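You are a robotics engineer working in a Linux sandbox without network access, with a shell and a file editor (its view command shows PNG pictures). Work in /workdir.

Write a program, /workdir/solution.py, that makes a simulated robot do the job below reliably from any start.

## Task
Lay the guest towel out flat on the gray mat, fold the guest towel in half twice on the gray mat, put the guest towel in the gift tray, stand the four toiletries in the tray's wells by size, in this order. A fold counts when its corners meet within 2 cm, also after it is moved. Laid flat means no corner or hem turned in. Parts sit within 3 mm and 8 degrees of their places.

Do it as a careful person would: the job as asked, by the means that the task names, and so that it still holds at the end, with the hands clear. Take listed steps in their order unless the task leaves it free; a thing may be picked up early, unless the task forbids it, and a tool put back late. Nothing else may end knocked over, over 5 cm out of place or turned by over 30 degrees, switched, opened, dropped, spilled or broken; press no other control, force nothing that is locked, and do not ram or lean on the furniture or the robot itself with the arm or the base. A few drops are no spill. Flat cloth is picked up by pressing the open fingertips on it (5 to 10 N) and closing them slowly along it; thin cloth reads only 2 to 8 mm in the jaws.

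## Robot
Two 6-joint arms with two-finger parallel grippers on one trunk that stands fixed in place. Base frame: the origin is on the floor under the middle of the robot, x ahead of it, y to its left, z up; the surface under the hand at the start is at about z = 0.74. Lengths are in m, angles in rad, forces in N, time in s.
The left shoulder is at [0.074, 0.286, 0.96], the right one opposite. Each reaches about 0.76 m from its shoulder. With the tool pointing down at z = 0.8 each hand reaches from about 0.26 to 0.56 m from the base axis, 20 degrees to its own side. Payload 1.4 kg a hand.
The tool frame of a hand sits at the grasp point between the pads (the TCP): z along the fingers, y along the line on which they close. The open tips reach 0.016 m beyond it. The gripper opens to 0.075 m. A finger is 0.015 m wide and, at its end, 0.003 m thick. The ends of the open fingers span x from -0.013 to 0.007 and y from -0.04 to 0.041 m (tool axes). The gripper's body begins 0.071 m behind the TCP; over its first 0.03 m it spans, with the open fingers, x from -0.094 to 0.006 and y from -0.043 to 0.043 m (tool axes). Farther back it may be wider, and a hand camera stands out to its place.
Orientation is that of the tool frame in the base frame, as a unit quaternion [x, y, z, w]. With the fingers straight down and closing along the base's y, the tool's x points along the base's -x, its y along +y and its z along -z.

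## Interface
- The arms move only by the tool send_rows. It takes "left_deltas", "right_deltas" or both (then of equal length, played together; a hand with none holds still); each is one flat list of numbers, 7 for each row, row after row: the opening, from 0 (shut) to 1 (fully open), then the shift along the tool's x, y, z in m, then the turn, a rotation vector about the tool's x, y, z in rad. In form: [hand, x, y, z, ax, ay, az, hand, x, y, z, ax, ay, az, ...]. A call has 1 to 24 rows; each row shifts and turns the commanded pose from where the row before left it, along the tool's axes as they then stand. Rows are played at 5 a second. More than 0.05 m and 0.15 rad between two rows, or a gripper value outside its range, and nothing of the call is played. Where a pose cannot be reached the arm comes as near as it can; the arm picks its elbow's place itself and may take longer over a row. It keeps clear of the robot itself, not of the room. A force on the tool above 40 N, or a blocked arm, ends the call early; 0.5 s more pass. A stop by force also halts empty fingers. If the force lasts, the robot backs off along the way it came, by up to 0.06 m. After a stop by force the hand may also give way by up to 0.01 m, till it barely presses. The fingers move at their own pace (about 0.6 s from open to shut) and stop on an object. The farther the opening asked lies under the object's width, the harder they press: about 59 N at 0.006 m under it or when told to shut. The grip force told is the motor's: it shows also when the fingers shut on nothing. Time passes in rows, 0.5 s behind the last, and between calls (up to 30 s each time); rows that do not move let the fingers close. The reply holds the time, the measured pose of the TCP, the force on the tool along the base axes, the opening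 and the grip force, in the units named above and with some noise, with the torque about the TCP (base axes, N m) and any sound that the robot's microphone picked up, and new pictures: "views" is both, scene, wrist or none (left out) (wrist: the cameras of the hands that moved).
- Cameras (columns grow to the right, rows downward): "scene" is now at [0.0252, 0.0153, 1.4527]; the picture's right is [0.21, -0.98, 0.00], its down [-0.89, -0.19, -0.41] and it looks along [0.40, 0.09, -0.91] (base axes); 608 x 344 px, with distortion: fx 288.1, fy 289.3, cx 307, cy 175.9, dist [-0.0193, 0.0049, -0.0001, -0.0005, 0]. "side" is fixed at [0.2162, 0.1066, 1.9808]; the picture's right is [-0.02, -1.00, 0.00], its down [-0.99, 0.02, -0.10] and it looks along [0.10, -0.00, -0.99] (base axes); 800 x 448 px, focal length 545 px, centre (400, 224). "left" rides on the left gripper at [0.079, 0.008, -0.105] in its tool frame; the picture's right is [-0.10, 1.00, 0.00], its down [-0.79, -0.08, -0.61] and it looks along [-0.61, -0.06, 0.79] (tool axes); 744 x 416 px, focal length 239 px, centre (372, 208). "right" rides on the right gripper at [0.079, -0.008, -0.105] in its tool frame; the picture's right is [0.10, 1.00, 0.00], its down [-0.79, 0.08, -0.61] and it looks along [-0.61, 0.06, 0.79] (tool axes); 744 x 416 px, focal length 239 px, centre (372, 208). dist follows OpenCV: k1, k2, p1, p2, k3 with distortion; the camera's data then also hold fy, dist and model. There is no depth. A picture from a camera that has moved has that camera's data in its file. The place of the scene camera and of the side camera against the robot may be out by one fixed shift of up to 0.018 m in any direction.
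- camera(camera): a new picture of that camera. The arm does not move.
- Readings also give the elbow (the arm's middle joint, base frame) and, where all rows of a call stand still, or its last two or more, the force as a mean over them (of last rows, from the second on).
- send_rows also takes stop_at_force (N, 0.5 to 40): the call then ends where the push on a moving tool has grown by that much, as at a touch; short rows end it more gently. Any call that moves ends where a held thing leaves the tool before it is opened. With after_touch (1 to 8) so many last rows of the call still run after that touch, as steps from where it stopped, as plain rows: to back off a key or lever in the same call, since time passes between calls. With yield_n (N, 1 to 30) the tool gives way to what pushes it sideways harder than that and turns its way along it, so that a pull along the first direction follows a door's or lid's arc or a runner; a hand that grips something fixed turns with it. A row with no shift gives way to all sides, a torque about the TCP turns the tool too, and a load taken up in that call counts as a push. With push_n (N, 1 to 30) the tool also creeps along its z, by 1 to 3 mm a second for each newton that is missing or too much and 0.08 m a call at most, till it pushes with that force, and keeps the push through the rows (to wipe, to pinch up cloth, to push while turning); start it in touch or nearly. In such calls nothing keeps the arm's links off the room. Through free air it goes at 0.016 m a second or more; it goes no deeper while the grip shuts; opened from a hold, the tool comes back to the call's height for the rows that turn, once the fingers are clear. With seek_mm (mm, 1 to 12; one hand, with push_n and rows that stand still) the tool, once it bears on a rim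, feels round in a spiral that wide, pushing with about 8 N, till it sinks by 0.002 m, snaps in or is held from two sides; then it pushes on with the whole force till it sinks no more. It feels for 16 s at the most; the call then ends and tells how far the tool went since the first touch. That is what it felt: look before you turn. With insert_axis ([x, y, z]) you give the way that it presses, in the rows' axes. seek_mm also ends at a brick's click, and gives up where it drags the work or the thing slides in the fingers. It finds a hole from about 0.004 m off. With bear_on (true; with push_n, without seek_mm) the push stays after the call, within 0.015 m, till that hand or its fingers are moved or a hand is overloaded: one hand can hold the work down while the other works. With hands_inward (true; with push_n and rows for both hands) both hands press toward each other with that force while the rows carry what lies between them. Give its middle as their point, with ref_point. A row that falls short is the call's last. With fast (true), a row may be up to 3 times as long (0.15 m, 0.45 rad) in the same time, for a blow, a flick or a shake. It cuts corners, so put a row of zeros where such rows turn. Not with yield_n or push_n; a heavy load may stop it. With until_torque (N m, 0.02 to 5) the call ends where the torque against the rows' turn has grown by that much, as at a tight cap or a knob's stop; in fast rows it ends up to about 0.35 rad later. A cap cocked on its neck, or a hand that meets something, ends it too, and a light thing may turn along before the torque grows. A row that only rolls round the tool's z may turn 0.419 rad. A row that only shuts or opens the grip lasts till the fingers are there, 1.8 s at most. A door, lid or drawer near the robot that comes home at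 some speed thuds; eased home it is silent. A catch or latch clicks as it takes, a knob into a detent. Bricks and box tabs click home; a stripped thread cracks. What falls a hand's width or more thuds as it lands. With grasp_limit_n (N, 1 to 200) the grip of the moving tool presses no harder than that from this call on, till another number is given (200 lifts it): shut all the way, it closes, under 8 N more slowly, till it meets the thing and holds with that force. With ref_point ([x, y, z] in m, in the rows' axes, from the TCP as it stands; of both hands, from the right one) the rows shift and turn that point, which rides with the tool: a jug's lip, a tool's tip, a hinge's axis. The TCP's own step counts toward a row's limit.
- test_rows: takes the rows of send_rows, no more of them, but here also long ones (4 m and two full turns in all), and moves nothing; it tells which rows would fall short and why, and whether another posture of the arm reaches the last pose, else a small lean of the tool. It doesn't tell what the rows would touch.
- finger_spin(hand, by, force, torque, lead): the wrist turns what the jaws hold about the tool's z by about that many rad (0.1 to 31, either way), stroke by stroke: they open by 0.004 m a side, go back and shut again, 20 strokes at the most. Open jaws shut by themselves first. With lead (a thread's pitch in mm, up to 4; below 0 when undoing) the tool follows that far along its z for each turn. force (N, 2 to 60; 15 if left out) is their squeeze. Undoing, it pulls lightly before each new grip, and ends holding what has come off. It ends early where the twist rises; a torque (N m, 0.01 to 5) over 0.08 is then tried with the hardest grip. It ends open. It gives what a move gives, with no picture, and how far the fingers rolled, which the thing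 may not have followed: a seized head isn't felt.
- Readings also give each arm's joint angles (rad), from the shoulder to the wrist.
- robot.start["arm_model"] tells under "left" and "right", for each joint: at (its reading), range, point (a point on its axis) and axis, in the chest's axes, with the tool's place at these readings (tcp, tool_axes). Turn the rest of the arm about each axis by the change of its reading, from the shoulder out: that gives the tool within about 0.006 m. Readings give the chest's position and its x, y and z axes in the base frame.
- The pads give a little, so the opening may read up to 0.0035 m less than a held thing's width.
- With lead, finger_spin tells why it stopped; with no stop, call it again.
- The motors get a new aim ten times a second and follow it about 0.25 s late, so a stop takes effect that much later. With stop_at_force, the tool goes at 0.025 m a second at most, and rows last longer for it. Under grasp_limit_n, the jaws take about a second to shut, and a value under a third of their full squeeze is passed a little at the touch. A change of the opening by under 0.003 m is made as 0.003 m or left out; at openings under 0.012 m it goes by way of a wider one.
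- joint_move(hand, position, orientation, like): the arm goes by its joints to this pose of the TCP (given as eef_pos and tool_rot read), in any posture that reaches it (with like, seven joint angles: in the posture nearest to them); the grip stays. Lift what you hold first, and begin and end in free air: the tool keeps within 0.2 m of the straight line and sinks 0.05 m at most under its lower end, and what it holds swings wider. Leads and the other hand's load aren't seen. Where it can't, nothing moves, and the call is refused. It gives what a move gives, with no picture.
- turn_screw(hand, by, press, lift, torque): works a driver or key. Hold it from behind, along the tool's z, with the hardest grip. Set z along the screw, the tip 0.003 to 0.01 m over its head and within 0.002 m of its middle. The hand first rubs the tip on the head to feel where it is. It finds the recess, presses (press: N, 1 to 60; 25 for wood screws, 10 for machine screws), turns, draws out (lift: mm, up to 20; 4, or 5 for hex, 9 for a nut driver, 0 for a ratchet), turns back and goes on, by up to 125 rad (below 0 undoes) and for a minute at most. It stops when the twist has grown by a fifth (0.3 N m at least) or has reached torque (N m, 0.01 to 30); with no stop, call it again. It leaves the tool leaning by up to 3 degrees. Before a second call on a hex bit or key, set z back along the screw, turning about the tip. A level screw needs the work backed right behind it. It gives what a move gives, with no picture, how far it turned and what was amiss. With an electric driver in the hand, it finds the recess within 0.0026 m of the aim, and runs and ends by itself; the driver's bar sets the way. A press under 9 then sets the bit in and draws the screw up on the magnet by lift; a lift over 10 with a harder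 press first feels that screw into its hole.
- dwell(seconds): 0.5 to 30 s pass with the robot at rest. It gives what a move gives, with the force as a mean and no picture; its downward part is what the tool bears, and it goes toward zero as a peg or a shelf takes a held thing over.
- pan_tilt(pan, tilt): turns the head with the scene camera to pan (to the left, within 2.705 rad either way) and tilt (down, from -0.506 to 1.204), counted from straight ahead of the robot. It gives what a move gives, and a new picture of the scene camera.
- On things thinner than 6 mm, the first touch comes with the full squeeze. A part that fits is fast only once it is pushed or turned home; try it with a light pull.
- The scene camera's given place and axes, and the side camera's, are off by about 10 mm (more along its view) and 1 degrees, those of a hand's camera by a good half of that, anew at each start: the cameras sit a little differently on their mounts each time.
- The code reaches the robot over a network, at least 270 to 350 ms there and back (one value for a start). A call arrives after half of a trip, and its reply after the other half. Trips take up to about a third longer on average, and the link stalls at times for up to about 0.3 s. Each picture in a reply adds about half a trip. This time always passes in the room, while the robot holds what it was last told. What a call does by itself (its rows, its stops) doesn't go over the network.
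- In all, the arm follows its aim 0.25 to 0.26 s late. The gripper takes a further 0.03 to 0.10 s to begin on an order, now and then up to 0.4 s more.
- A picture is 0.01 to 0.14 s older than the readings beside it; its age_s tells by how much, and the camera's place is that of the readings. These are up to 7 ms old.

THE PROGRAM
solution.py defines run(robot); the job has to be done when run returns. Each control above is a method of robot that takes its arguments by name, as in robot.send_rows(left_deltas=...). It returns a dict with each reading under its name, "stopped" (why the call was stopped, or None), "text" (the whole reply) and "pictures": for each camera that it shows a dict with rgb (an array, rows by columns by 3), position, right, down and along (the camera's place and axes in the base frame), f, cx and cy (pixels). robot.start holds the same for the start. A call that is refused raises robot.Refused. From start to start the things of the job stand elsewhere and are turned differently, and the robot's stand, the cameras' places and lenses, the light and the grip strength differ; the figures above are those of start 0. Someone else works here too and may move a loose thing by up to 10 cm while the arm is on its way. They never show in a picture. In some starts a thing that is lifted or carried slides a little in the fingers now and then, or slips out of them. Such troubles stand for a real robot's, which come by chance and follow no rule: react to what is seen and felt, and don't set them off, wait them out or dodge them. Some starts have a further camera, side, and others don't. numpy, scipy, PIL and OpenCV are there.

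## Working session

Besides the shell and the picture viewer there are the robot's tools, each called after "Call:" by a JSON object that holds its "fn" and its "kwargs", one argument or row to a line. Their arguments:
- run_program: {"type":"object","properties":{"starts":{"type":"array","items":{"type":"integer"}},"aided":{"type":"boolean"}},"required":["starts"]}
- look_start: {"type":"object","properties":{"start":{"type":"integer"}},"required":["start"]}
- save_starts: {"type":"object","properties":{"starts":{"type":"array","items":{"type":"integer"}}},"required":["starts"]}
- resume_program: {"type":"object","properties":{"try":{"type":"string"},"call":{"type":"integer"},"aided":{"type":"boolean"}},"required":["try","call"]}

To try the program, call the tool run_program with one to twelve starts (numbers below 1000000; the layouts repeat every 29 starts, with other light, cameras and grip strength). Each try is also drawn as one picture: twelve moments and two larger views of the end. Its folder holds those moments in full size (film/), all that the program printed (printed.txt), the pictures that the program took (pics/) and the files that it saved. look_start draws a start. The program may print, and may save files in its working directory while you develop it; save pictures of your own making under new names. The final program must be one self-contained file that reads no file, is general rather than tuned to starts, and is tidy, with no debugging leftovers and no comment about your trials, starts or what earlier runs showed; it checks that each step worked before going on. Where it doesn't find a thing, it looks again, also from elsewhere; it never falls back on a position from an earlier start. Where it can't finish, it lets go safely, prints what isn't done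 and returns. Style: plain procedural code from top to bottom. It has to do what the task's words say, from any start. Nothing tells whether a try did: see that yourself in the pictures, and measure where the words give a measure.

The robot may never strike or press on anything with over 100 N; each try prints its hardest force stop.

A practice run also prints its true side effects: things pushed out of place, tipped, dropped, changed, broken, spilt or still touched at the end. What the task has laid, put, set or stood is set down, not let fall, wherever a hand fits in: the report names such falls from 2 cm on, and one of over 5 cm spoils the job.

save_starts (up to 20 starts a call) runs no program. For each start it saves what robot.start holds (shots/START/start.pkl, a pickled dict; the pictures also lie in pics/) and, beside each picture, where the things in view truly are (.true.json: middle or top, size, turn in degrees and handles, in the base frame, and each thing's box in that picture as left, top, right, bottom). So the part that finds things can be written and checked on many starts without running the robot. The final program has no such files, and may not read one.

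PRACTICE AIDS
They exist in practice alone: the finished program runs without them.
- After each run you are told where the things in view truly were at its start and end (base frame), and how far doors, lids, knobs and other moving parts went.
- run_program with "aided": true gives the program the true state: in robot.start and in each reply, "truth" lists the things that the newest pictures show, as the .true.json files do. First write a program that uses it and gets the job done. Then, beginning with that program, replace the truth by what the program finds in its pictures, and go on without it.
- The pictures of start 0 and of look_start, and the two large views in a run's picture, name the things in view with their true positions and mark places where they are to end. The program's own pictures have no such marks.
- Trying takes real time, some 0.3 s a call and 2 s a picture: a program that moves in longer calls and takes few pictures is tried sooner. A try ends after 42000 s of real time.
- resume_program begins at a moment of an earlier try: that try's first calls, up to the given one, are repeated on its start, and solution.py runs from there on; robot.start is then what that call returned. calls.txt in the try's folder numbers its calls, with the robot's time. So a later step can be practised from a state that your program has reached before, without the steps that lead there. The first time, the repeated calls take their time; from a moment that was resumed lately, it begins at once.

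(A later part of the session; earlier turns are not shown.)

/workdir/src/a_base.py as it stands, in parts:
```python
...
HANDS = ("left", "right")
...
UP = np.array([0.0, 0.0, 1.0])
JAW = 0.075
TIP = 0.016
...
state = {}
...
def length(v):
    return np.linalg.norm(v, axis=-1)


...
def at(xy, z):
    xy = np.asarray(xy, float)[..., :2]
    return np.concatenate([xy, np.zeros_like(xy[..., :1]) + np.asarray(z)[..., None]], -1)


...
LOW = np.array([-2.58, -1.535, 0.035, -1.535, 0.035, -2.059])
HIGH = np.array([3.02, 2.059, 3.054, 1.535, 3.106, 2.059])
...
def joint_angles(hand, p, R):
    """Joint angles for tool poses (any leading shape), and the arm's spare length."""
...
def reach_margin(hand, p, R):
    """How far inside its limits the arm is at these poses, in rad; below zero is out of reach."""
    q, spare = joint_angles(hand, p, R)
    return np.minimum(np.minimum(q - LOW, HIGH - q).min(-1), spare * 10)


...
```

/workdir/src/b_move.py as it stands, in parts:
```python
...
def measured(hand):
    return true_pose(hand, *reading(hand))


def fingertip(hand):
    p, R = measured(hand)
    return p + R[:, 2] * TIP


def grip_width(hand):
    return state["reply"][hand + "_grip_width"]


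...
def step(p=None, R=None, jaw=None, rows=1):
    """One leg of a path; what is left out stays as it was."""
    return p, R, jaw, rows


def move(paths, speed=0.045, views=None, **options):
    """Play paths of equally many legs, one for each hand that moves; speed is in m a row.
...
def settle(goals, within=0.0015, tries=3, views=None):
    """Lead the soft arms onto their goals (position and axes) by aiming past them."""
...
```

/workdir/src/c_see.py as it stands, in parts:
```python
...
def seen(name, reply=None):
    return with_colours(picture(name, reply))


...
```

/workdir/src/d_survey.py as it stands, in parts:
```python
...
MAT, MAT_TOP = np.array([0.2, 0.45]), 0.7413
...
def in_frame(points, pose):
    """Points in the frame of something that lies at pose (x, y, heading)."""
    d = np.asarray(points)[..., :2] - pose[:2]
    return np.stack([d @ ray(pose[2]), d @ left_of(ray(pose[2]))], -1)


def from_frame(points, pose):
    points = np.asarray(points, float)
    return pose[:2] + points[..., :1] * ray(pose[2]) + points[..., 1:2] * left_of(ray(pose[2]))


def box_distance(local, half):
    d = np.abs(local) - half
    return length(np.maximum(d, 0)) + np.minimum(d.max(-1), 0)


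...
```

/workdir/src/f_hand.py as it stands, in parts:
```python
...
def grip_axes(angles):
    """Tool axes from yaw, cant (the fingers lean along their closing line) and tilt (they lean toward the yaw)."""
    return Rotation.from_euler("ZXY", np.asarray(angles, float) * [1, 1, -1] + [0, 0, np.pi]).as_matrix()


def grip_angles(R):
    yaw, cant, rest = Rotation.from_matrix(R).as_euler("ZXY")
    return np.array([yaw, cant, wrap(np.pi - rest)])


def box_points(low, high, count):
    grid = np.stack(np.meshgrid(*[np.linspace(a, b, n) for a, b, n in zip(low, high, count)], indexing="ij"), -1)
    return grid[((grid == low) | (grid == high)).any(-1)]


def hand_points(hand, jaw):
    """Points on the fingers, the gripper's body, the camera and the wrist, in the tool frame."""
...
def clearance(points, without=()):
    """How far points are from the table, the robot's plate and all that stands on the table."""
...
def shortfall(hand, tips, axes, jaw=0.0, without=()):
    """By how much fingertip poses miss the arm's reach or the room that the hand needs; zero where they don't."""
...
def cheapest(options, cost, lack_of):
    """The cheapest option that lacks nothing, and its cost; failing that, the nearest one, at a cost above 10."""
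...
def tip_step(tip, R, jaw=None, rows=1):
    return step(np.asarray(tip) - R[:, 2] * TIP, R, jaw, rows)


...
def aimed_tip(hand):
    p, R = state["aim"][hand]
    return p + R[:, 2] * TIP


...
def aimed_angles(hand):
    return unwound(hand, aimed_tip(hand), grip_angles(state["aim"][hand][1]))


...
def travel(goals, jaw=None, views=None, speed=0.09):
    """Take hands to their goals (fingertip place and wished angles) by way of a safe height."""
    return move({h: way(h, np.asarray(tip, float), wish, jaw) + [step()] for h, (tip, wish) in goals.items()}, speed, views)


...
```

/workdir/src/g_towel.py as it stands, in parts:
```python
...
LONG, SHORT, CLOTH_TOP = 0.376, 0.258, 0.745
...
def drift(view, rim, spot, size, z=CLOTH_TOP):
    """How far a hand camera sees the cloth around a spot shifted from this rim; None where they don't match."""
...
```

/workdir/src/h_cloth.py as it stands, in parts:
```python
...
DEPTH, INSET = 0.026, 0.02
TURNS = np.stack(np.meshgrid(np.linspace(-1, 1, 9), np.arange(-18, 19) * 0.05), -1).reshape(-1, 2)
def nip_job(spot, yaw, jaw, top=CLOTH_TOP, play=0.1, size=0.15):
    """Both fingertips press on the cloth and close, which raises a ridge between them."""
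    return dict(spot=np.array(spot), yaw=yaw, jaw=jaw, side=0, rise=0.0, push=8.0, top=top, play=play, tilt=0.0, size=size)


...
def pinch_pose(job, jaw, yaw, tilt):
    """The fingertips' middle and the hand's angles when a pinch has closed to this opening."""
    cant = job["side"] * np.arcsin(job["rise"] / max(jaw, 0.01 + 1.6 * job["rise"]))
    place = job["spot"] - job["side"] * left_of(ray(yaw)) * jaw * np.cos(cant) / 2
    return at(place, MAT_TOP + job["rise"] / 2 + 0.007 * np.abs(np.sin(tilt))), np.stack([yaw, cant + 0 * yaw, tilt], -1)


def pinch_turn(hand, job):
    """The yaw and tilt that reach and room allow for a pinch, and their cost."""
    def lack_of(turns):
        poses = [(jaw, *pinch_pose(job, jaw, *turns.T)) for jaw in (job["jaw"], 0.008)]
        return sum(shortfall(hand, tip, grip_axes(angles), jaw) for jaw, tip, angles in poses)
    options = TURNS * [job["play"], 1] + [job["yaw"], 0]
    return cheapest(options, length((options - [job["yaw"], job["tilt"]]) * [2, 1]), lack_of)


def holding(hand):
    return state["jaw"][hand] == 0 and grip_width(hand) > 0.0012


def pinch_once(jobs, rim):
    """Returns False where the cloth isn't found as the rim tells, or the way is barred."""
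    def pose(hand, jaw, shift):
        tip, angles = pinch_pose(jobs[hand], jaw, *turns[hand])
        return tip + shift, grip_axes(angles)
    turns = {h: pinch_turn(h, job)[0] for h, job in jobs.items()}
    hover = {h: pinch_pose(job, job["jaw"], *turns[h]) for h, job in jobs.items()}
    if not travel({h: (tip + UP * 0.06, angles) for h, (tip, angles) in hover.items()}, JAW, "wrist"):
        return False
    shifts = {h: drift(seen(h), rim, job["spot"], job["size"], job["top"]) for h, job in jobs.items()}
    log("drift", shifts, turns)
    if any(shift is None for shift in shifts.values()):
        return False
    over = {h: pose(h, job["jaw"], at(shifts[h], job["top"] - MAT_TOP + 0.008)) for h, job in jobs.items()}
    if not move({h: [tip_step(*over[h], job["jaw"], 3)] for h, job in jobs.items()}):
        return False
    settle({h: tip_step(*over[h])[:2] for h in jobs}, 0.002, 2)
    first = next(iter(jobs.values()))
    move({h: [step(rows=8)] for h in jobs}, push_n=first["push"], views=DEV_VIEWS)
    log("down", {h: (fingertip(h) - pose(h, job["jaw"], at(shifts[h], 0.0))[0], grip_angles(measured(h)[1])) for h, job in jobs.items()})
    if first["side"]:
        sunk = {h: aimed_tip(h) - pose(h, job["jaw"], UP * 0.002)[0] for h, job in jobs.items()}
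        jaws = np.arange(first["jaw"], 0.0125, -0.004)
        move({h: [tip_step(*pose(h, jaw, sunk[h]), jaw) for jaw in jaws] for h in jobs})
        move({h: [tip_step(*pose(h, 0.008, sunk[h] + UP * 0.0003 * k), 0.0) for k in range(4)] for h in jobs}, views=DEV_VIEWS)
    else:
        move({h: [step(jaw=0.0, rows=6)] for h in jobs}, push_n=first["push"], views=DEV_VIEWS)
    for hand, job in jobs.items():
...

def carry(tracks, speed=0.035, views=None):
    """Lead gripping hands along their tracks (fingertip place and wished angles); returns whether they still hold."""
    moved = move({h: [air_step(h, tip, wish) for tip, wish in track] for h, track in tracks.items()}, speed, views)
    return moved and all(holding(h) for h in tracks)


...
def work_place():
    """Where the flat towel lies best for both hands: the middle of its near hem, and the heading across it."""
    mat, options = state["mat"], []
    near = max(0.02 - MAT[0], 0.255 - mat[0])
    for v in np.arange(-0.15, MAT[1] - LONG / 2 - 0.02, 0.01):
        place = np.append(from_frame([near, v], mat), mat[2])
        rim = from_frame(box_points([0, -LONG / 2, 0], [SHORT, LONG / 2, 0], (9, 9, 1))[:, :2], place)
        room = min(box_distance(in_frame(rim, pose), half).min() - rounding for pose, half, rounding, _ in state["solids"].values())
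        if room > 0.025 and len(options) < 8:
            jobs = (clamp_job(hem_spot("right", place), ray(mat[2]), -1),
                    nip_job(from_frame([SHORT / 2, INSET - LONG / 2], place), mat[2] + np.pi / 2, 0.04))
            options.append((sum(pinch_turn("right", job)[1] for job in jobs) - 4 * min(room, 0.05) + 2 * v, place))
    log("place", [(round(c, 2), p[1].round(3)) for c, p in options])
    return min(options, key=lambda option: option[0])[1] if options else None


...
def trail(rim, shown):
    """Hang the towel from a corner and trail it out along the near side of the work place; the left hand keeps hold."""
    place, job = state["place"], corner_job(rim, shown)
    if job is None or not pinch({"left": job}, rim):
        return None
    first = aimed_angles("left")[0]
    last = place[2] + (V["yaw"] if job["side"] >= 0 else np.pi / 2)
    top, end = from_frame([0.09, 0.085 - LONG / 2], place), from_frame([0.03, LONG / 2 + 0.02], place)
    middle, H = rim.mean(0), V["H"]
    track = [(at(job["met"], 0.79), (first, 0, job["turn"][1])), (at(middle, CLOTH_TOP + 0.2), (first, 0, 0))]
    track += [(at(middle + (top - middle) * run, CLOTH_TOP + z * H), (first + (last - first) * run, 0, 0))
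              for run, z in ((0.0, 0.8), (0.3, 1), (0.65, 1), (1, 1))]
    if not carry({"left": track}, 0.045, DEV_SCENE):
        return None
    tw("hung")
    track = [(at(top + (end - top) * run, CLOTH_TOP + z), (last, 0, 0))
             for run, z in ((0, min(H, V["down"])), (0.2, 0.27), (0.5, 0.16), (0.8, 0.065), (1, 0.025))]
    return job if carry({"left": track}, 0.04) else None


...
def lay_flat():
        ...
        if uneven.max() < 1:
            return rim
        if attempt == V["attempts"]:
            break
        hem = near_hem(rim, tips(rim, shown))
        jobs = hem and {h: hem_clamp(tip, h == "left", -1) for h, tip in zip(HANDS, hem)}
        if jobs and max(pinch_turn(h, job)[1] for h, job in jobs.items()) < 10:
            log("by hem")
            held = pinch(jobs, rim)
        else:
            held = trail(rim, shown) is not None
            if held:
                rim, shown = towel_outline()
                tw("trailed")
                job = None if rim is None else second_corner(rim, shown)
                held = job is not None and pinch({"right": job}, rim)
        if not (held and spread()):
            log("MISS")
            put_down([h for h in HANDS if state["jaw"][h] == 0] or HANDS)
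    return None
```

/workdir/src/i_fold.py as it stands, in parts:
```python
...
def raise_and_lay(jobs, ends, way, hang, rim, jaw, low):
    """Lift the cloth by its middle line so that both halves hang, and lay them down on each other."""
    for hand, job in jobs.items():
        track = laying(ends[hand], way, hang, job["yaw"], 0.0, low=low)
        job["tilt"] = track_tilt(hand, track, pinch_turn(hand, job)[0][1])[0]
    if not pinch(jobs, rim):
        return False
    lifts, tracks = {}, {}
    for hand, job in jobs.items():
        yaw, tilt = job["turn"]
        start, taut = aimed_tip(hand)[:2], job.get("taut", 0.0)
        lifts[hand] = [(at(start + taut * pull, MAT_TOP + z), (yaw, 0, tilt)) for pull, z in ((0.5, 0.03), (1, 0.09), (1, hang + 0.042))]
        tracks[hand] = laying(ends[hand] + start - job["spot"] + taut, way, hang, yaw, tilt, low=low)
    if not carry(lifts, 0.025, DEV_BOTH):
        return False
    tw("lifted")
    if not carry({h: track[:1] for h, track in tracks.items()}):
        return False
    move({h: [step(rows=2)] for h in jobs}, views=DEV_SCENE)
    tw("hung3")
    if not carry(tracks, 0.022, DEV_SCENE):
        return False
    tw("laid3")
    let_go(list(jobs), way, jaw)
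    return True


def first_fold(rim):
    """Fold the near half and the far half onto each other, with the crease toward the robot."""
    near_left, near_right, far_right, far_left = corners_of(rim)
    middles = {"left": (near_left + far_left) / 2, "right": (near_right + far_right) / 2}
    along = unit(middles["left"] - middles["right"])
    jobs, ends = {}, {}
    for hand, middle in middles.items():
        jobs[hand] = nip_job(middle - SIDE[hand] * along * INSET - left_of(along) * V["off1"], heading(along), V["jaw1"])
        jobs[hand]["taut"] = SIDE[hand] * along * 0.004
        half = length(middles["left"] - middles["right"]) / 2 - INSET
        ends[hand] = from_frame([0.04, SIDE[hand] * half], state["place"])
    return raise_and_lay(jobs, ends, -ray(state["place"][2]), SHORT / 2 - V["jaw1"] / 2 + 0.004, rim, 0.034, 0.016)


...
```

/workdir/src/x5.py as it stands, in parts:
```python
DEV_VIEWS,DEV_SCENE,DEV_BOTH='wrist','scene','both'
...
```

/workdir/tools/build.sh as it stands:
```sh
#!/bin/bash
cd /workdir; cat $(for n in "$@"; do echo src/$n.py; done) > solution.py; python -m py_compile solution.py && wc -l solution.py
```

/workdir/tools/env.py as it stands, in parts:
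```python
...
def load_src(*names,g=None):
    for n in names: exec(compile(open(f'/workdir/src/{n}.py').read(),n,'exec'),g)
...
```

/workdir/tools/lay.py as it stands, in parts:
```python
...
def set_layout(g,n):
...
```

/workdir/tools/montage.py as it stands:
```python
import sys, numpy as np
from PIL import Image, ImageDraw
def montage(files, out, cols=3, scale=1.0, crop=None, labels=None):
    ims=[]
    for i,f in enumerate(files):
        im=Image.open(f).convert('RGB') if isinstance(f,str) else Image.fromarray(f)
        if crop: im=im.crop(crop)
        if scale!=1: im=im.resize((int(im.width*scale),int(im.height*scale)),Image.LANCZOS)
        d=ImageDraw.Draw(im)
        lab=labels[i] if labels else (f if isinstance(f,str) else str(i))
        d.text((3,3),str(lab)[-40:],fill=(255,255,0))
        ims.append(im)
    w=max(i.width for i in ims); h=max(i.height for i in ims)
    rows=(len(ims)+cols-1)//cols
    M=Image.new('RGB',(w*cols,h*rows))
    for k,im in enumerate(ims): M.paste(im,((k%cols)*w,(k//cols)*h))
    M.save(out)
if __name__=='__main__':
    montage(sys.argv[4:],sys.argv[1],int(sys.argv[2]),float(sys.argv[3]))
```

```bash
cd /workdir; cat > tmp/t5.py <<'E'
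import sys; sys.path.insert(0,'/workdir/tools')
from env import *; from lay import set_layout
load_src('a_base','b_move','c_see','d_survey','e_tray','f_hand','g_towel','h_cloth',g=globals())
log=lambda *a:None
for n in (10,12,15,18,21,24,25,28):
    T=set_layout(globals(),n); p=work_place(); print(n,'mat',state['mat'],'place',p,'tray',state['tray'])
    for dv in(-0.02,-0.01,0,):
      pl=p+[0,dv,0]; rim = from_frame(box_points([0, -LONG / 2, 0], [SHORT, LONG / 2, 0], (9, 9, 1))[:, :2], pl)
      room={k:round(box_distance(in_frame(rim, pose), half).min() - rounding,3) for k,(pose, half, rounding, _) in state["solids"].items()}
      job=nip_job(from_frame([SHORT/2,INSET-LONG/2],pl),np.pi/2,0.04); out=[]
      for yaw in(1.57,1.45):
        o=[]
        for t in(0.5,0.6,0.7,0.8,0.9):
            tip,a=pinch_pose(job,0.04,np.array(yaw),np.array(t)); R=grip_axes(a); P=tip-R[:,2]*TIP; pts=hand_points('right',0.04)
            q,sp=joint_angles('right',P-UP*0.008,R); o.append(f"{sp*1000:.0f}/{(HIGH-q).min():.2f}/{(q-LOW).min():.2f}/{clearance(P+pts[pts[:,2]<-0.02]@R.T).min()*1000:.0f}")
        out.append(' '.join(o))
      print('  ',dv,min(room.values()),' | '.join(out))
E
python tmp/t5.py
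```

```text
10 mat [0.371 0.24  0.   ] place [0.255 0.41  0.   ] tray [0.469  0.071  3.1067]
   -0.02 0.007 -7/0.54/0.21/0 13/0.74/0.66/-2 33/0.85/0.92/-5 51/0.91/1.08/-12 68/0.95/1.03/-26 | -2/0.54/0.21/-1 20/0.79/0.76/-4 41/0.89/1.01/-6 60/0.95/1.17/-12 78/0.98/1.13/-26
   -0.01 0.017 -15/0.54/0.21/9 5/0.66/0.49/6 25/0.81/0.83/2 43/0.88/1.03/-12 60/0.92/1.03/-26 | -11/0.53/0.21/9 12/0.73/0.63/6 33/0.85/0.92/2 52/0.91/1.11/-12 70/0.95/1.14/-26
   0 0.027 -24/0.53/0.21/13 -3/0.52/0.21/9 17/0.75/0.72/2 36/0.84/0.95/-12 53/0.89/1.04/-26 | -19/0.53/0.21/11 3/0.63/0.44/8 25/0.80/0.83/2 44/0.88/1.04/-12 62/0.92/1.15/-26
12 mat [0.321 0.19  0.   ] place [0.255 0.36  0.   ] tray [ 0.401   0.004  -1.4486]
   -0.02 0.01 32/0.89/0.91/9 52/0.97/1.11/6 71/1.02/1.11/2 88/1.06/1.05/-12 105/1.07/0.98/-26 | 38/0.91/0.97/8 59/1.00/1.17/5 80/1.05/1.19/2 99/1.08/1.13/-12 116/1.10/1.08/-26
   -0.01 0.019 24/0.84/0.82/14 44/0.93/1.04/10 63/0.99/1.12/2 81/1.03/1.05/-12 98/1.05/0.99/-26 | 30/0.87/0.89/10 51/0.96/1.11/7 72/1.02/1.19/2 91/1.06/1.14/-12 109/1.08/1.09/-26
   0 0.029 17/0.79/0.71/24 37/0.90/0.96/15 56/0.96/1.12/2 74/1.00/1.06/-12 90/1.03/1.00/-26 | 22/0.82/0.79/20 44/0.93/1.03/15 64/0.99/1.20/2 84/1.03/1.15/-12 101/1.05/1.10/-26
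15 mat [0.471 0.34  0.   ] place [0.291 0.39  0.   ] tray [ 0.501   0.04   -1.5708]
   -0.02 0.007 -14/0.54/0.21/8 6/0.67/0.50/6 24/0.81/0.82/2 42/0.87/1.02/-12 58/0.91/0.97/-26 | -8/0.54/0.21/5 13/0.74/0.65/2 33/0.85/0.93/-0 52/0.92/1.11/-12 69/0.95/1.07/-26
   -0.01 0.017 -22/0.54/0.21/11 -2/0.52/0.21/8 17/0.75/0.72/2 35/0.84/0.94/-12 51/0.88/0.98/-26 | -16/0.53/0.21/9 5/0.66/0.49/6 26/0.81/0.84/2 45/0.88/1.04/-12 62/0.92/1.08/-26
   0 0.027 -29/0.54/0.21/21 -9/0.52/0.21/15 10/0.69/0.59/2 27/0.80/0.86/-12 44/0.85/0.99/-26 | -24/0.53/0.21/17 -2/0.52/0.21/13 18/0.76/0.74/2 37/0.85/0.97/-12 55/0.89/1.09/-26
18 mat [0.471 0.24  0.   ] place [0.291 0.39  0.   ] tray [ 0.506   0.043  -3.0194]
   -0.02 0.013 -14/0.54/0.21/10 6/0.67/0.50/7 24/0.81/0.82/2 42/0.87/1.02/-12 58/0.91/0.97/-26 | -8/0.54/0.21/9 13/0.74/0.65/6 33/0.85/0.93/2 52/0.92/1.11/-12 69/0.95/1.07/-26
   -0.01 0.023 -22/0.54/0.21/20 -2/0.52/0.21/15 17/0.75/0.72/2 35/0.84/0.94/-12 51/0.88/0.98/-26 | -16/0.53/0.21/17 5/0.66/0.49/13 26/0.81/0.84/2 45/0.88/1.04/-12 62/0.92/1.08/-26
   0 0.033 -29/0.54/0.21/30 -9/0.52/0.21/15 10/0.69/0.59/2 27/0.80/0.86/-12 44/0.85/0.99/-26 | -24/0.53/0.21/27 -2/0.52/0.21/15 18/0.76/0.74/2 37/0.85/0.97/-12 55/0.89/1.09/-26
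21 mat [0.471 0.24  0.   ] place [0.291 0.4   0.   ] tray [ 0.517   0.037  -1.7977]
   -0.02 0.009 -22/0.54/0.21/0 -2/0.52/0.21/-2 17/0.75/0.72/-5 35/0.84/0.94/-12 51/0.88/0.98/-26 | -16/0.53/0.21/-1 5/0.66/0.49/-4 26/0.81/0.84/-6 45/0.88/1.04/-12 62/0.92/1.08/-25
   -0.01 0.017 -29/0.54/0.21/9 -9/0.52/0.21/6 10/0.69/0.59/2 27/0.80/0.86/-12 44/0.85/0.99/-26 | -24/0.53/0.21/7 -2/0.52/0.21/4 18/0.76/0.74/2 37/0.85/0.97/-12 55/0.89/1.09/-23
   0 0.026 -37/0.53/0.21/13 -17/0.52/0.21/9 2/0.59/0.38/2 20/0.75/0.76/-12 36/0.82/0.96/-26 | -32/0.53/0.21/10 -10/0.52/0.21/6 10/0.70/0.61/2 30/0.81/0.89/-12 47/0.86/1.07/-21
24 mat [0.421 0.34  0.   ] place [0.255 0.4   0.   ] tray [ 0.447   0.053  -1.5708]
   -0.02 0.005 1/0.59/0.31/5 21/0.80/0.78/3 41/0.89/1.00/0 59/0.95/1.08/-12 76/0.98/1.02/-26 | 6/0.68/0.50/2 28/0.84/0.86/-1 49/0.93/1.08/-3 68/0.98/1.17/-12 86/1.00/1.12/-26
   -0.01 0.015 -7/0.54/0.21/9 13/0.74/0.66/6 33/0.85/0.92/2 51/0.91/1.08/-12 68/0.95/1.03/-26 | -2/0.54/0.21/9 20/0.79/0.76/6 41/0.89/1.01/2 60/0.95/1.17/-12 78/0.98/1.13/-26
   0 0.025 -15/0.54/0.21/18 5/0.66/0.49/15 25/0.81/0.83/2 43/0.88/1.03/-12 60/0.92/1.03/-26 | -11/0.53/0.21/14 12/0.73/0.63/10 33/0.85/0.92/2 52/0.91/1.11/-12 70/0.95/1.14/-26
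25 mat [0.371 0.24  0.   ] place [0.255 0.41  0.   ] tray [ 0.454   0.032  -2.7053]
   -0.02 0.009 -7/0.54/0.21/31 13/0.74/0.66/15 33/0.85/0.92/2 51/0.91/1.08/-12 68/0.95/1.03/-26 | -2/0.54/0.21/31 20/0.79/0.76/15 41/0.89/1.01/2 60/0.95/1.17/-12 78/0.98/1.13/-26
   -0.01 0.018 -15/0.54/0.21/31 5/0.66/0.49/15 25/0.81/0.83/2 43/0.88/1.03/-12 60/0.92/1.03/-26 | -11/0.53/0.21/31 12/0.73/0.63/15 33/0.85/0.92/2 52/0.91/1.11/-12 70/0.95/1.14/-26
   0 0.028 -24/0.53/0.21/31 -3/0.52/0.21/15 17/0.75/0.72/2 36/0.84/0.95/-12 53/0.89/1.04/-26 | -19/0.53/0.21/31 3/0.63/0.44/15 25/0.80/0.83/2 44/0.88/1.04/-12 62/0.92/1.15/-26
28 mat [0.371 0.24  0.   ] place [0.255 0.39  0.   ] tray [0.451  0.03   2.9322]
   -0.02 0.008 9/0.72/0.57/2 29/0.85/0.88/1 48/0.93/1.08/-1 66/0.98/1.07/-12 83/1.00/1.01/-26 | 14/0.76/0.67/6 36/0.89/0.95/3 56/0.96/1.15/1 76/1.01/1.16/-12 94/1.03/1.11/-26
   -0.01 0.018 1/0.59/0.31/9 21/0.80/0.78/6 41/0.89/1.00/2 59/0.95/1.08/-12 76/0.98/1.02/-26 | 6/0.68/0.50/9 28/0.84/0.86/6 49/0.93/1.08/2 68/0.98/1.17/-12 86/1.00/1.12/-26
   0 0.028 -7/0.54/0.21/15 13/0.74/0.66/12 33/0.85/0.92/2 51/0.91/1.08/-12 68/0.95/1.03/-26 | -2/0.54/0.21/19 20/0.79/0.76/15 41/0.89/1.01/2 60/0.95/1.17/-12 78/0.98/1.13/-26
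```

```bash
cd /workdir; python - <<'E'
s=open('src/h_cloth.py').read()
a=s.index('def pinch_turn'); b=s.index('def carry')
new='''def pinch_turn(hand, job):
    """The yaw and tilt that reach and room allow for a pinch, and their cost."""
    def lack_of(turns):
        lack = 0.0
        for jaw in (job["jaw"], 0.008):
            tip, angles = pinch_pose(job, jaw, *turns.T)
            axes = grip_axes(angles)
            pressed = tip - axes[..., 2] * TIP - UP * 0.006
            lack = lack + shortfall(hand, tip, axes, jaw) + np.maximum(0.5 - reach_margin(hand, pressed, axes) / 0.09, 0)
        return lack
    options = TURNS * [job["play"], 1] + [job["yaw"], 0]
    return cheapest(options, length((options - [job["yaw"], job["tilt"]]) * [2, 1]), lack_of)


def holding(hand):
    return state["jaw"][hand] == 0 and grip_width(hand) > 0.0012


def press(hand, leg, force, views=None):
    if state.get("axis", True) and abs(aimed_angles(hand)[2]) > 0.15:
        try:
            return move({hand: [leg]}, push_n=force, insert_axis=(-state["aim"][hand][1][2]).tolist(), views=views)
        except state["robot"].Refused as why:
            state["axis"] = False
            log("refused", why)
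    return move({hand: [leg]}, push_n=force, views=views)


def pinch(hand, job, rim):
    """Grip the cloth where it lies as the rim tells, with a second try; returns whether the hand holds it."""
    def pose(jaw, shift):
        tip, angles = pinch_pose(job, jaw, *job["turn"])
        return tip + shift, grip_axes(angles)
    job["turn"] = pinch_turn(hand, job)[0]
    for _ in range(2):
        tip, angles = pinch_pose(job, job["jaw"], *job["turn"])
        if not travel({hand: (tip + UP * 0.06, angles)}, JAW, "wrist"):
            return False
        shift = drift(seen(hand), rim, job["spot"], job["size"], job["top"])
        log("drift", hand, shift, job["turn"], job["spot"])
        if shift is None:
            return False
        over = pose(job["jaw"], at(shift, job["top"] - MAT_TOP + 0.008))
        if not move({hand: [tip_step(*over, job["jaw"], 3)]}):
            return False
        settle({hand: tip_step(*over)[:2]}, 0.002, 2)
        press(hand, step(rows=8), job["push"], DEV_VIEWS)
        log("down", hand, fingertip(hand) - pose(job["jaw"], at(shift, 0.0))[0], grip_angles(measured(hand)[1]))
        if job["side"]:
            sunk = aimed_tip(hand) - pose(job["jaw"], UP * 0.002)[0]
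            move({hand: [tip_step(*pose(jaw, sunk), jaw) for jaw in np.arange(job["jaw"], 0.0125, -0.004)]})
            move({hand: [tip_step(*pose(0.008, sunk + UP * 0.0003 * k), 0.0) for k in range(4)]}, views=DEV_VIEWS)
        else:
            press(hand, step(jaw=0.0, rows=6), job["push"], DEV_VIEWS)
        log("closed", hand, fingertip(hand) - pose(0.008, at(shift, 0.0))[0], grip_width(hand))
        if holding(hand):
            return True
    return False


'''
s=s[:a]+new+s[b:]
s=s.replace('pinch({"left": job}, rim)','pinch("left", job, rim)').replace('pinch({"right": job}, rim)','pinch("right", job, rim)')
s=s.replace('held = pinch(jobs, rim)','held = all(pinch(h, jobs[h], rim) for h in HANDS[::-1])').replace('at(job["met"], 0.79)','at(aimed_tip("left"), 0.79)')
s=s.replace("max(0.02 - MAT[0]","max(0.014 - MAT[0]").replace("room > 0.025","room > 0.015").replace("- 4 * min(room, 0.05)","- 8 * min(room, 0.04)")
open('src/h_cloth.py','w').write(s)
s=open('src/i_fold.py').read()
s=s.replace('if not pinch(jobs, rim):','if not all(pinch(h, job, rim) for h, job in jobs.items()):').replace('pinch({"left": job}, rim)','pinch("left", job, rim)')
s=s.replace('middles = {"left": (near_left + far_left) / 2, "right": (near_right + far_right) / 2}','middles = {"right": (near_right + far_right) / 2, "left": (near_left + far_left) / 2}')
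open('src/i_fold.py','w').write(s)
E
tools/build.sh a_base b_move c_see d_survey e_tray f_hand g_towel h_cloth i_fold dev x5
(PAT='MISS|drift right|place \[ ' python tools/fake.py 10 12 15 18 16 > tmp/f1.txt 2>&1 & PAT='MISS|drift right|place \[ ' python tools/fake.py 21 24 25 28 $((29*8+3)) > tmp/f2.txt 2>&1; wait); cat tmp/f1.txt tmp/f2.txt | sed -E 's/np.float64//g; s/array//g; s/([0-9]\.[0-9]{3})[0-9]+/\1/g; s/[()]//g' | cut -c1-170
```

```text
1377 solution.py
  call 26 right margin -0.006 room 0.008 [0.384 0.233 0.758] [ 1.   1.5  0.2  0.8  1.3 -0.5]
10 ok sim 146 calls 57 real 10
[11] place [ 0.255  0.4    -0.000]
[35] drift right [0.000 0.005] [1.653 0.55  ] [0.303 0.27  ]
[62] drift right [-0.001  0.007] [1.522 0.6   ] [0.385 0.227]
  call 56 left margin 0.896 room -0.0 [0.302 0.028 0.853] [ 1.1  0.3  2.1  0.4  2.  -0.5]
12 ok sim 146 calls 57 real 9
[11] place [ 0.255  0.350 -0.000]
[35] drift right [0.000 0.005 ] [1.626 0.35  ] [0.300 0.220]
[61] drift right [-0.      0.006] [1.571 0.55  ] [0.384 0.179]
  call 26 right margin -0.011 room 0.007 [0.412 0.225 0.757] [ 0.9  1.5  0.2  0.8  1.2 -0.5]
15 ok sim 147 calls 57 real 8
[11] place [ 0.285  0.390 -0.001]
[35] drift right [0.001 0.006] [1.345 0.55  ] [0.331 0.258]
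[61] drift right [-0.     0.008] [1.512 0.65 ] [0.413 0.22 ]
  call 26 right margin -0.02 room 0.007 [0.412 0.225 0.757] [ 0.9  1.5  0.2  0.8  1.2 -0.5]
18 ok sim 145 calls 57 real 8
[11] place [ 0.285  0.389 -0.001]
[35] drift right [-0.000  0.006] [1.570 0.55  ] [0.333 0.255]
[61] drift right [-0.001  0.008] [1.536 0.65  ] [0.414 0.217]
  call 50 left margin 0.479 room -0.001 [0.349 0.307 0.755] [-0.3  0.4  2.5 -0.2  1.1 -0.1]
16 ok sim 146 calls 57 real 7
[11] place [ 0.255  0.250 -0.000]
[35] drift right [-0.000  0.002] [1.515 0.    ] [0.304 0.116]
[62] drift right [-0.001   0.003] [1.573 0.15  ] [0.385 0.080]
  call 26 right margin -0.014 room 0.007 [0.412 0.225 0.757] [ 0.9  1.5  0.2  0.8  1.2 -0.5]
21 ok sim 147 calls 57 real 10
[11] place [ 0.285  0.390 -0.001]
[35] drift right [-0.     0.005] [1.570 0.55  ] [0.335 0.260]
[61] drift right [-0.001  0.006] [1.517 0.65  ] [0.414 0.220]
  call 16 right margin 0.054 room -0.006 [0.297 0.263 0.756] [ 1.2  1.3  0.6  0.7  1.6 -0.3]
  call 17 right margin 0.083 room -0.005 [0.3   0.262 0.757] [ 1.2  1.3  0.6  0.7  1.6 -0.3]
24 ok sim 147 calls 57 real 8
[11] place [ 0.255   0.390 -0.000]
[35] drift right [0.001 0.006] [1.485 0.5   ] [0.305 0.256]
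[62] drift right [-0.001   0.008] [1.562 0.6  ] [0.382 0.219]
25 ok sim 146 calls 57 real 9
[11] place [ 0.255  0.400 -0.001 ]
[35] drift right [0.001  0.005] [1.513 0.55  ] [0.303  0.268]
[62] drift right [-0.000  0.007] [1.575 0.65  ] [0.386  0.229]
28 ok sim 145 calls 57 real 7
[11] place [ 0.255  0.39   -0.000]
[35] drift right [-0.     0.005] [1.540 0.5   ] [0.302 0.257]
[62] drift right [-0.001  0.007 ] [1.566 0.65  ] [0.385 0.219]
235 ok sim 146 calls 57 real 6
[11] place [ 0.255   0.311  -0.000]
[35] drift right [-0.001   0.004] [1.512 0.2  ] [0.304 0.177]
[61] drift right [-0.001   0.006] [1.568 0.4   ] [0.384 0.141 ]
```

Call:
{"fn": "run_program", "kwargs": {
  "starts": [348,44,60,97,123,166,180,215,235,277,314,338],
  "aided": true
}}

```text
start 348: the program ran to its end; ended at 165 s after 68 calls; force stops 0; side effects: none; picture: runs/015_start348/film.png
truly, at the start (base frame, m): guest towel middle [0.393, 0.382, 0.761], its own corners [[0.353, 0.488, 0.743], [0.325, 0.331, 0.743], [0.294, 0.279, 0.743], [0.407, 0.476, 0.787]], 31% lying open; gray mat top [0.371, 0.19, 0.74], turned -90.0 degrees; gift tray top [0.401, -0.074, 0.755], turned -90.0 degrees; gift tray middle [0.401, -0.11, 0.762], turned -90.0 degrees; hand cream pot middle [0.233, -0.092, 0.774], turned -90.0 degrees; rose oil vial middle [0.233, -0.218, 0.785], turned -90.0 degrees; bath salts tube middle [0.244, -0.005, 0.779], turned 74.0 degrees; balm stick middle [0.233, -0.16, 0.783], turned -90.0 degrees; black prep board middle [0.361, -0.11, 0.745], turned -90.0 degrees
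truly, at the end (base frame, m): guest towel middle [0.349, 0.233, 0.745], its own corners [[0.402, 0.021, 0.754], [0.347, 0.092, 0.749], [0.262, 0.441, 0.743], [0.505, 0.381, 0.747]], 83% lying open; gray mat top [0.371, 0.19, 0.74], turned -90.0 degrees; gift tray top [0.401, -0.074, 0.755], turned -90.0 degrees; gift tray middle [0.401, -0.11, 0.762], turned -90.0 degrees; hand cream pot middle [0.233, -0.092, 0.774], turned -90.0 degrees; rose oil vial middle [0.233, -0.218, 0.785], turned -90.0 degrees; bath salts tube middle [0.244, -0.005, 0.779], turned 74.0 degrees; balm stick middle [0.233, -0.16, 0.783], turned -90.0 degrees

start 44: the program ran to its end; ended at 111 s after 47 calls; force stops 0; side effects: none; picture: runs/015_start44/film.png
truly, at the start (base frame, m): guest towel middle [0.493, 0.532, 0.761], its own corners [[0.453, 0.638, 0.743], [0.425, 0.482, 0.743], [0.394, 0.429, 0.743], [0.507, 0.626, 0.787]], 31% lying open; gray mat top [0.471, 0.34, 0.74], turned -90.0 degrees; gift tray top [0.501, 0.076, 0.755], turned -90.0 degrees; gift tray middle [0.501, 0.04, 0.762], turned -90.0 degrees; hand cream pot middle [0.333, 0.058, 0.774], turned -90.0 degrees; rose oil vial middle [0.333, -0.068, 0.785], turned -90.0 degrees; bath salts tube middle [0.333, 0.138, 0.779], turned -90.0 degrees; balm stick middle [0.335, -0.02, 0.783], turned 11.0 degrees; black prep board middle [0.461, 0.04, 0.745], turned -90.0 degrees
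truly, at the end (base frame, m): guest towel middle [0.379, 0.427, 0.754], its own corners [[0.306, 0.412, 0.763], [0.42, 0.597, 0.765], [0.435, 0.36, 0.743], [0.364, 0.296, 0.743]], 40% lying open; gray mat top [0.471, 0.34, 0.74], turned -90.0 degrees; gift tray top [0.501, 0.076, 0.755], turned -90.0 degrees; gift tray middle [0.501, 0.04, 0.762], turned -90.0 degrees; hand cream pot middle [0.333, 0.058, 0.774], turned -90.0 degrees; rose oil vial middle [0.333, -0.068, 0.785], turned -90.0 degrees; bath salts tube middle [0.333, 0.138, 0.779], turned -90.0 degrees; balm stick middle [0.335, -0.02, 0.783], turned 11.0 degrees

start 60: the program ran to its end; ended at 189 s after 75 calls; force stops 0; side effects: none; picture: runs/015_start60/film.png
truly, at the start (base frame, m): guest towel middle [0.443, 0.432, 0.761], its own corners [[0.403, 0.538, 0.743], [0.375, 0.381, 0.743], [0.344, 0.329, 0.743], [0.457, 0.526, 0.787]], 31% lying open; gray mat top [0.421, 0.24, 0.74], turned -90.0 degrees; gift tray top [0.454, 0.001, 0.755], turned -93.0 degrees; gift tray middle [0.453, -0.035, 0.762], turned -93.0 degrees; hand cream pot middle [0.286, -0.009, 0.774], turned -93.0 degrees; rose oil vial middle [0.271, -0.156, 0.785], turned -179.0 degrees; bath salts tube middle [0.29, 0.071, 0.779], turned -93.0 degrees; balm stick middle [0.275, -0.064, 0.783], turned -49.0 degrees; black prep board middle [0.413, -0.033, 0.745], turned -93.0 degrees
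truly, at the end (base frame, m): guest towel middle [0.49, 0.025, 0.773], its own corners [[0.524, -0.086, 0.758], [0.482, 0.107, 0.744], [0.61, 0.081, 0.743], [0.534, -0.069, 0.767]], 34% lying open; gray mat top [0.421, 0.24, 0.74], turned -90.0 degrees; gift tray top [0.454, 0.001, 0.755], turned -93.0 degrees; gift tray middle [0.453, -0.035, 0.762], turned -93.0 degrees; hand cream pot middle [0.286, -0.009, 0.774], turned -93.0 degrees; rose oil vial middle [0.271, -0.156, 0.785], turned -179.0 degrees; bath salts tube middle [0.29, 0.071, 0.779], turned -93.0 degrees; balm stick middle [0.275, -0.064, 0.783], turned -49.0 degrees

start 97: the program ran to its end; ended at 132 s after 56 calls; force stops 0; side effects: none; picture: runs/015_start97/film.png
truly, at the start (base frame, m): guest towel middle [0.393, 0.432, 0.761], its own corners [[0.353, 0.538, 0.743], [0.325, 0.382, 0.743], [0.294, 0.329, 0.743], [0.407, 0.526, 0.787]], 31% lying open; gray mat top [0.371, 0.24, 0.74], turned -90.0 degrees; gift tray top [0.505, 0.07, 0.755], turned 178.0 degrees; gift tray middle [0.469, 0.071, 0.762], turned 178.0 degrees; hand cream pot middle [0.255, 0.001, 0.774], turned -89.0 degrees; rose oil vial middle [0.258, -0.125, 0.785], turned -89.0 degrees; bath salts tube middle [0.358, -0.121, 0.779], turned 92.0 degrees; balm stick middle [0.284, 0.064, 0.783], turned 167.0 degrees; black prep board middle [0.383, -0.014, 0.745], turned -89.0 degrees
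truly, at the end (base frame, m): guest towel middle [0.341, 0.447, 0.759], its own corners [[0.325, 0.565, 0.743], [0.335, 0.539, 0.767], [0.349, 0.394, 0.743], [0.368, 0.376, 0.743]], 28% lying open; gray mat top [0.371, 0.24, 0.74], turned -90.0 degrees; gift tray top [0.505, 0.07, 0.755], turned 178.0 degrees; gift tray middle [0.469, 0.071, 0.762], turned 178.0 degrees; hand cream pot middle [0.255, 0.001, 0.774], turned -89.0 degrees; rose oil vial middle [0.258, -0.125, 0.785], turned -89.0 degrees; bath salts tube middle [0.358, -0.121, 0.779], turned 92.0 degrees; balm stick middle [0.284, 0.064, 0.783], turned 167.0 degrees

start 123: the program ran to its end; ended at 157 s after 66 calls; force stops 0; side effects: none; picture: runs/015_start123/film.png
truly, at the start (base frame, m): guest towel middle [0.393, 0.382, 0.761], its own corners [[0.353, 0.488, 0.743], [0.325, 0.331, 0.743], [0.294, 0.279, 0.743], [0.407, 0.476, 0.787]], 31% lying open; gray mat top [0.371, 0.19, 0.74], turned -90.0 degrees; gift tray top [0.401, -0.074, 0.755], turned -90.0 degrees; gift tray middle [0.401, -0.11, 0.762], turned -90.0 degrees; hand cream pot middle [0.233, -0.092, 0.774], turned -90.0 degrees; rose oil vial middle [0.233, -0.218, 0.785], turned -90.0 degrees; bath salts tube middle [0.233, -0.012, 0.779], turned -90.0 degrees; balm stick middle [0.233, -0.16, 0.783], turned -90.0 degrees; black prep board middle [0.361, -0.11, 0.745], turned -90.0 degrees
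truly, at the end (base frame, m): guest towel middle [0.346, 0.23, 0.746], its own corners [[0.354, 0.02, 0.753], [0.4, 0.101, 0.743], [0.264, 0.446, 0.744], [0.497, 0.358, 0.753]], 69% lying open; gray mat top [0.371, 0.19, 0.74], turned -90.0 degrees; gift tray top [0.401, -0.074, 0.755], turned -90.0 degrees; gift tray middle [0.401, -0.11, 0.762], turned -90.0 degrees; hand cream pot middle [0.233, -0.092, 0.774], turned -90.0 degrees; rose oil vial middle [0.233, -0.218, 0.785], turned -90.0 degrees; bath salts tube middle [0.233, -0.012, 0.779], turned -90.0 degrees; balm stick middle [0.233, -0.16, 0.783], turned -90.0 degrees; black prep board middle [0.361, -0.11, 0.745], turned -90.0 degrees

start 166: the program ran to its end; ended at 159 s after 66 calls; force stops 0; side effects: none; picture: runs/015_start166/film.png
truly, at the start (base frame, m): guest towel middle [0.493, 0.432, 0.761], its own corners [[0.453, 0.538, 0.743], [0.425, 0.381, 0.743], [0.394, 0.329, 0.743], [0.507, 0.526, 0.787]], 31% lying open; gray mat top [0.471, 0.24, 0.74], turned -90.0 degrees; gift tray top [0.525, 0.072, 0.755], turned -103.0 degrees; gift tray middle [0.517, 0.037, 0.762], turned -103.0 degrees; hand cream pot middle [0.408, -0.212, 0.77], turned 109.0 degrees; rose oil vial middle [0.333, -0.168, 0.785], turned -90.0 degrees; bath salts tube middle [0.333, 0.038, 0.779], turned -90.0 degrees; balm stick middle [0.333, -0.11, 0.783], turned -90.0 degrees; black prep board middle [0.461, -0.06, 0.745], turned -90.0 degrees
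truly, at the end (base frame, m): guest towel middle [0.361, 0.384, 0.749], its own corners [[0.514, 0.333, 0.743], [0.319, 0.173, 0.743], [0.466, 0.417, 0.78], [0.311, 0.563, 0.743]], 54% lying open; gray mat top [0.471, 0.24, 0.74], turned -90.0 degrees; gift tray top [0.525, 0.072, 0.755], turned -103.0 degrees; gift tray middle [0.517, 0.037, 0.762], turned -103.0 degrees; hand cream pot middle [0.408, -0.212, 0.77], turned 109.0 degrees; rose oil vial middle [0.333, -0.168, 0.785], turned -90.0 degrees; bath salts tube middle [0.333, 0.038, 0.779], turned -90.0 degrees; balm stick middle [0.333, -0.11, 0.783], turned -90.0 degrees

start 180: the program ran to its end; ended at 184 s after 72 calls; force stops 0; side effects: none; picture: runs/015_start180/film.png
truly, at the start (base frame, m): guest towel middle [0.493, 0.432, 0.761], its own corners [[0.453, 0.538, 0.743], [0.425, 0.382, 0.743], [0.394, 0.329, 0.743], [0.507, 0.526, 0.787]], 31% lying open; gray mat top [0.471, 0.24, 0.74], turned -90.0 degrees; gift tray top [0.501, -0.024, 0.755], turned -90.0 degrees; gift tray middle [0.501, -0.06, 0.762], turned -90.0 degrees; hand cream pot middle [0.333, -0.042, 0.774], turned -90.0 degrees; rose oil vial middle [0.327, -0.19, 0.785], turned 85.0 degrees; bath salts tube middle [0.333, 0.038, 0.779], turned -90.0 degrees; balm stick middle [0.333, -0.11, 0.783], turned -90.0 degrees; black prep board middle [0.461, -0.06, 0.745], turned -90.0 degrees
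truly, at the end (base frame, m): guest towel middle [0.526, 0.001, 0.778], its own corners [[0.552, -0.092, 0.758], [0.491, 0.09, 0.778], [0.641, 0.068, 0.743], [0.581, -0.088, 0.758]], 29% lying open; gray mat top [0.471, 0.24, 0.74], turned -90.0 degrees; gift tray top [0.501, -0.024, 0.755], turned -90.0 degrees; gift tray middle [0.501, -0.06, 0.762], turned -90.0 degrees; hand cream pot middle [0.333, -0.042, 0.774], turned -90.0 degrees; rose oil vial middle [0.327, -0.19, 0.785], turned 85.0 degrees; bath salts tube middle [0.333, 0.038, 0.779], turned -90.0 degrees; balm stick middle [0.333, -0.11, 0.783], turned -90.0 degrees

start 215: the program ran to its end; ended at 188 s after 75 calls; force stops 0; side effects: none; picture: runs/015_start215/film.png
truly, at the start (base frame, m): guest towel middle [0.343, 0.382, 0.761], its own corners [[0.303, 0.488, 0.743], [0.275, 0.331, 0.743], [0.244, 0.279, 0.743], [0.357, 0.476, 0.787]], 31% lying open; gray mat top [0.321, 0.19, 0.74], turned -90.0 degrees; gift tray top [0.396, 0.04, 0.755], turned -83.0 degrees; gift tray middle [0.401, 0.004, 0.762], turned -83.0 degrees; hand cream pot middle [0.21, -0.056, 0.774], turned -90.0 degrees; rose oil vial middle [0.211, -0.182, 0.785], turned -90.0 degrees; bath salts tube middle [0.21, 0.024, 0.779], turned -90.0 degrees; balm stick middle [0.29, -0.203, 0.783], turned -176.0 degrees; black prep board middle [0.339, -0.074, 0.745], turned -90.0 degrees
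truly, at the end (base frame, m): guest towel middle [0.356, 0.346, 0.754], its own corners [[0.284, 0.165, 0.747], [0.365, 0.243, 0.746], [0.252, 0.549, 0.75], [0.444, 0.386, 0.743]], 40% lying open; gray mat top [0.321, 0.19, 0.74], turned -90.0 degrees; gift tray top [0.396, 0.04, 0.755], turned -83.0 degrees; gift tray middle [0.401, 0.004, 0.762], turned -83.0 degrees; hand cream pot middle [0.21, -0.056, 0.774], turned -90.0 degrees; rose oil vial middle [0.211, -0.182, 0.785], turned -90.0 degrees; bath salts tube middle [0.21, 0.024, 0.779], turned -90.0 degrees; balm stick middle [0.29, -0.203, 0.783], turned -176.0 degrees

start 235: the program ran to its end; ended at 132 s after 48 calls; force stops 0; side effects: none; picture: runs/015_start235/film.png
truly, at the start (base frame, m): guest towel middle [0.443, 0.432, 0.761], its own corners [[0.403, 0.538, 0.743], [0.375, 0.381, 0.743], [0.344, 0.329, 0.743], [0.457, 0.526, 0.787]], 31% lying open; gray mat top [0.421, 0.24, 0.74], turned -90.0 degrees; gift tray top [0.452, -0.006, 0.755], turned -87.0 degrees; gift tray middle [0.454, -0.042, 0.762], turned -87.0 degrees; hand cream pot middle [0.285, -0.033, 0.774], turned -87.0 degrees; rose oil vial middle [0.292, -0.159, 0.785], turned -87.0 degrees; bath salts tube middle [0.281, 0.047, 0.779], turned -87.0 degrees; balm stick middle [0.298, -0.115, 0.783], turned 85.0 degrees; black prep board middle [0.414, -0.044, 0.745], turned -87.0 degrees
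truly, at the end (base frame, m): guest towel middle [0.32, 0.386, 0.756], its own corners [[0.366, 0.257, 0.743], [0.428, 0.26, 0.743], [0.364, 0.463, 0.755], [0.315, 0.357, 0.797]], 39% lying open; gray mat top [0.421, 0.24, 0.74], turned -90.0 degrees; gift tray top [0.452, -0.006, 0.755], turned -87.0 degrees; gift tray middle [0.454, -0.042, 0.762], turned -87.0 degrees; hand cream pot middle [0.285, -0.033, 0.774], turned -87.0 degrees; rose oil vial middle [0.292, -0.159, 0.785], turned -87.0 degrees; bath salts tube middle [0.281, 0.047, 0.779], turned -87.0 degrees; balm stick middle [0.298, -0.115, 0.783], turned 85.0 degrees

start 277: the program ran to its end; ended at 195 s after 72 calls; force stops 0; side effects: none; picture: runs/015_start277/film.png
truly, at the start (base frame, m): guest towel middle [0.443, 0.332, 0.761], its own corners [[0.403, 0.438, 0.743], [0.375, 0.281, 0.743], [0.344, 0.229, 0.743], [0.457, 0.426, 0.787]], 31% lying open; gray mat top [0.421, 0.14, 0.74], turned -90.0 degrees; gift tray top [0.526, -0.1, 0.755], turned -178.0 degrees; gift tray middle [0.49, -0.101, 0.762], turned -178.0 degrees; hand cream pot middle [0.279, -0.139, 0.774], turned -88.0 degrees; rose oil vial middle [0.337, -0.276, 0.785], turned -114.0 degrees; bath salts tube middle [0.276, -0.059, 0.779], turned -88.0 degrees; balm stick middle [0.391, -0.261, 0.783], turned -110.0 degrees; black prep board middle [0.407, -0.153, 0.745], turned -88.0 degrees
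truly, at the end (base frame, m): guest towel middle [0.376, 0.258, 0.744], its own corners [[0.23, 0.428, 0.743], [0.479, 0.45, 0.744], [0.511, 0.078, 0.749], [0.255, 0.082, 0.747]], 97% lying open; gray mat top [0.421, 0.14, 0.74], turned -90.0 degrees; gift tray top [0.526, -0.1, 0.755], turned -178.0 degrees; gift tray middle [0.49, -0.101, 0.762], turned -178.0 degrees; hand cream pot middle [0.279, -0.139, 0.774], turned -88.0 degrees; rose oil vial middle [0.337, -0.276, 0.785], turned -114.0 degrees; bath salts tube middle [0.276, -0.059, 0.779], turned -88.0 degrees; balm stick middle [0.391, -0.261, 0.783], turned -110.0 degrees; black prep board middle [0.407, -0.153, 0.745], turned -88.0 degrees

start 314: the program ran to its end; ended at 110 s after 44 calls; force stops 0; side effects: none; picture: runs/015_start314/film.png
truly, at the start (base frame, m): guest towel middle [0.443, 0.532, 0.761], its own corners [[0.403, 0.638, 0.743], [0.375, 0.482, 0.743], [0.344, 0.429, 0.743], [0.457, 0.626, 0.787]], 31% lying open; gray mat top [0.421, 0.34, 0.74], turned -90.0 degrees; gift tray top [0.446, 0.089, 0.755], turned -90.0 degrees; gift tray middle [0.447, 0.053, 0.762], turned -90.0 degrees; hand cream pot middle [0.278, 0.07, 0.774], turned -90.0 degrees; rose oil vial middle [0.279, -0.056, 0.785], turned -90.0 degrees; bath salts tube middle [0.278, 0.15, 0.779], turned -90.0 degrees; balm stick middle [0.296, -0.015, 0.783], turned 106.0 degrees; black prep board middle [0.407, 0.052, 0.745], turned -90.0 degrees
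truly, at the end (base frame, m): guest towel middle [0.363, 0.453, 0.761], its own corners [[0.293, 0.474, 0.759], [0.324, 0.548, 0.743], [0.349, 0.356, 0.743], [0.342, 0.458, 0.743]], 24% lying open; gray mat top [0.421, 0.34, 0.74], turned -90.0 degrees; gift tray top [0.446, 0.089, 0.755], turned -90.0 degrees; gift tray middle [0.447, 0.053, 0.762], turned -90.0 degrees; hand cream pot middle [0.278, 0.07, 0.774], turned -90.0 degrees; rose oil vial middle [0.279, -0.056, 0.785], turned -90.0 degrees; bath salts tube middle [0.278, 0.15, 0.779], turned -90.0 degrees; balm stick middle [0.296, -0.015, 0.783], turned 106.0 degrees

start 338: the program ran to its end; ended at 145 s after 55 calls; force stops 0; side effects: none; picture: runs/015_start338/film.png
truly, at the start (base frame, m): guest towel middle [0.493, 0.432, 0.761], its own corners [[0.453, 0.538, 0.743], [0.425, 0.381, 0.743], [0.394, 0.329, 0.743], [0.507, 0.526, 0.787]], 31% lying open; gray mat top [0.471, 0.24, 0.74], turned -90.0 degrees; gift tray top [0.494, -0.005, 0.755], turned -89.0 degrees; gift tray middle [0.494, -0.041, 0.762], turned -89.0 degrees; hand cream pot middle [0.326, -0.026, 0.774], turned -89.0 degrees; rose oil vial middle [0.328, -0.152, 0.785], turned -89.0 degrees; bath salts tube middle [0.325, 0.054, 0.779], turned -89.0 degrees; balm stick middle [0.327, -0.079, 0.783], turned 152.0 degrees; black prep board middle [0.454, -0.042, 0.745], turned -89.0 degrees
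truly, at the end (base frame, m): guest towel middle [0.361, 0.342, 0.757], its own corners [[0.416, 0.517, 0.757], [0.308, 0.348, 0.743], [0.382, 0.35, 0.743], [0.426, 0.347, 0.755]], 31% lying open; gray mat top [0.471, 0.24, 0.74], turned -90.0 degrees; gift tray top [0.494, -0.005, 0.755], turned -89.0 degrees; gift tray middle [0.494, -0.041, 0.762], turned -89.0 degrees; hand cream pot middle [0.327, -0.027, 0.774], turned -92.0 degrees; rose oil vial middle [0.328, -0.152, 0.785], turned -89.0 degrees; bath salts tube middle [0.325, 0.054, 0.779], turned -89.0 degrees; balm stick middle [0.327, -0.079, 0.783], turned 152.0 degrees
```

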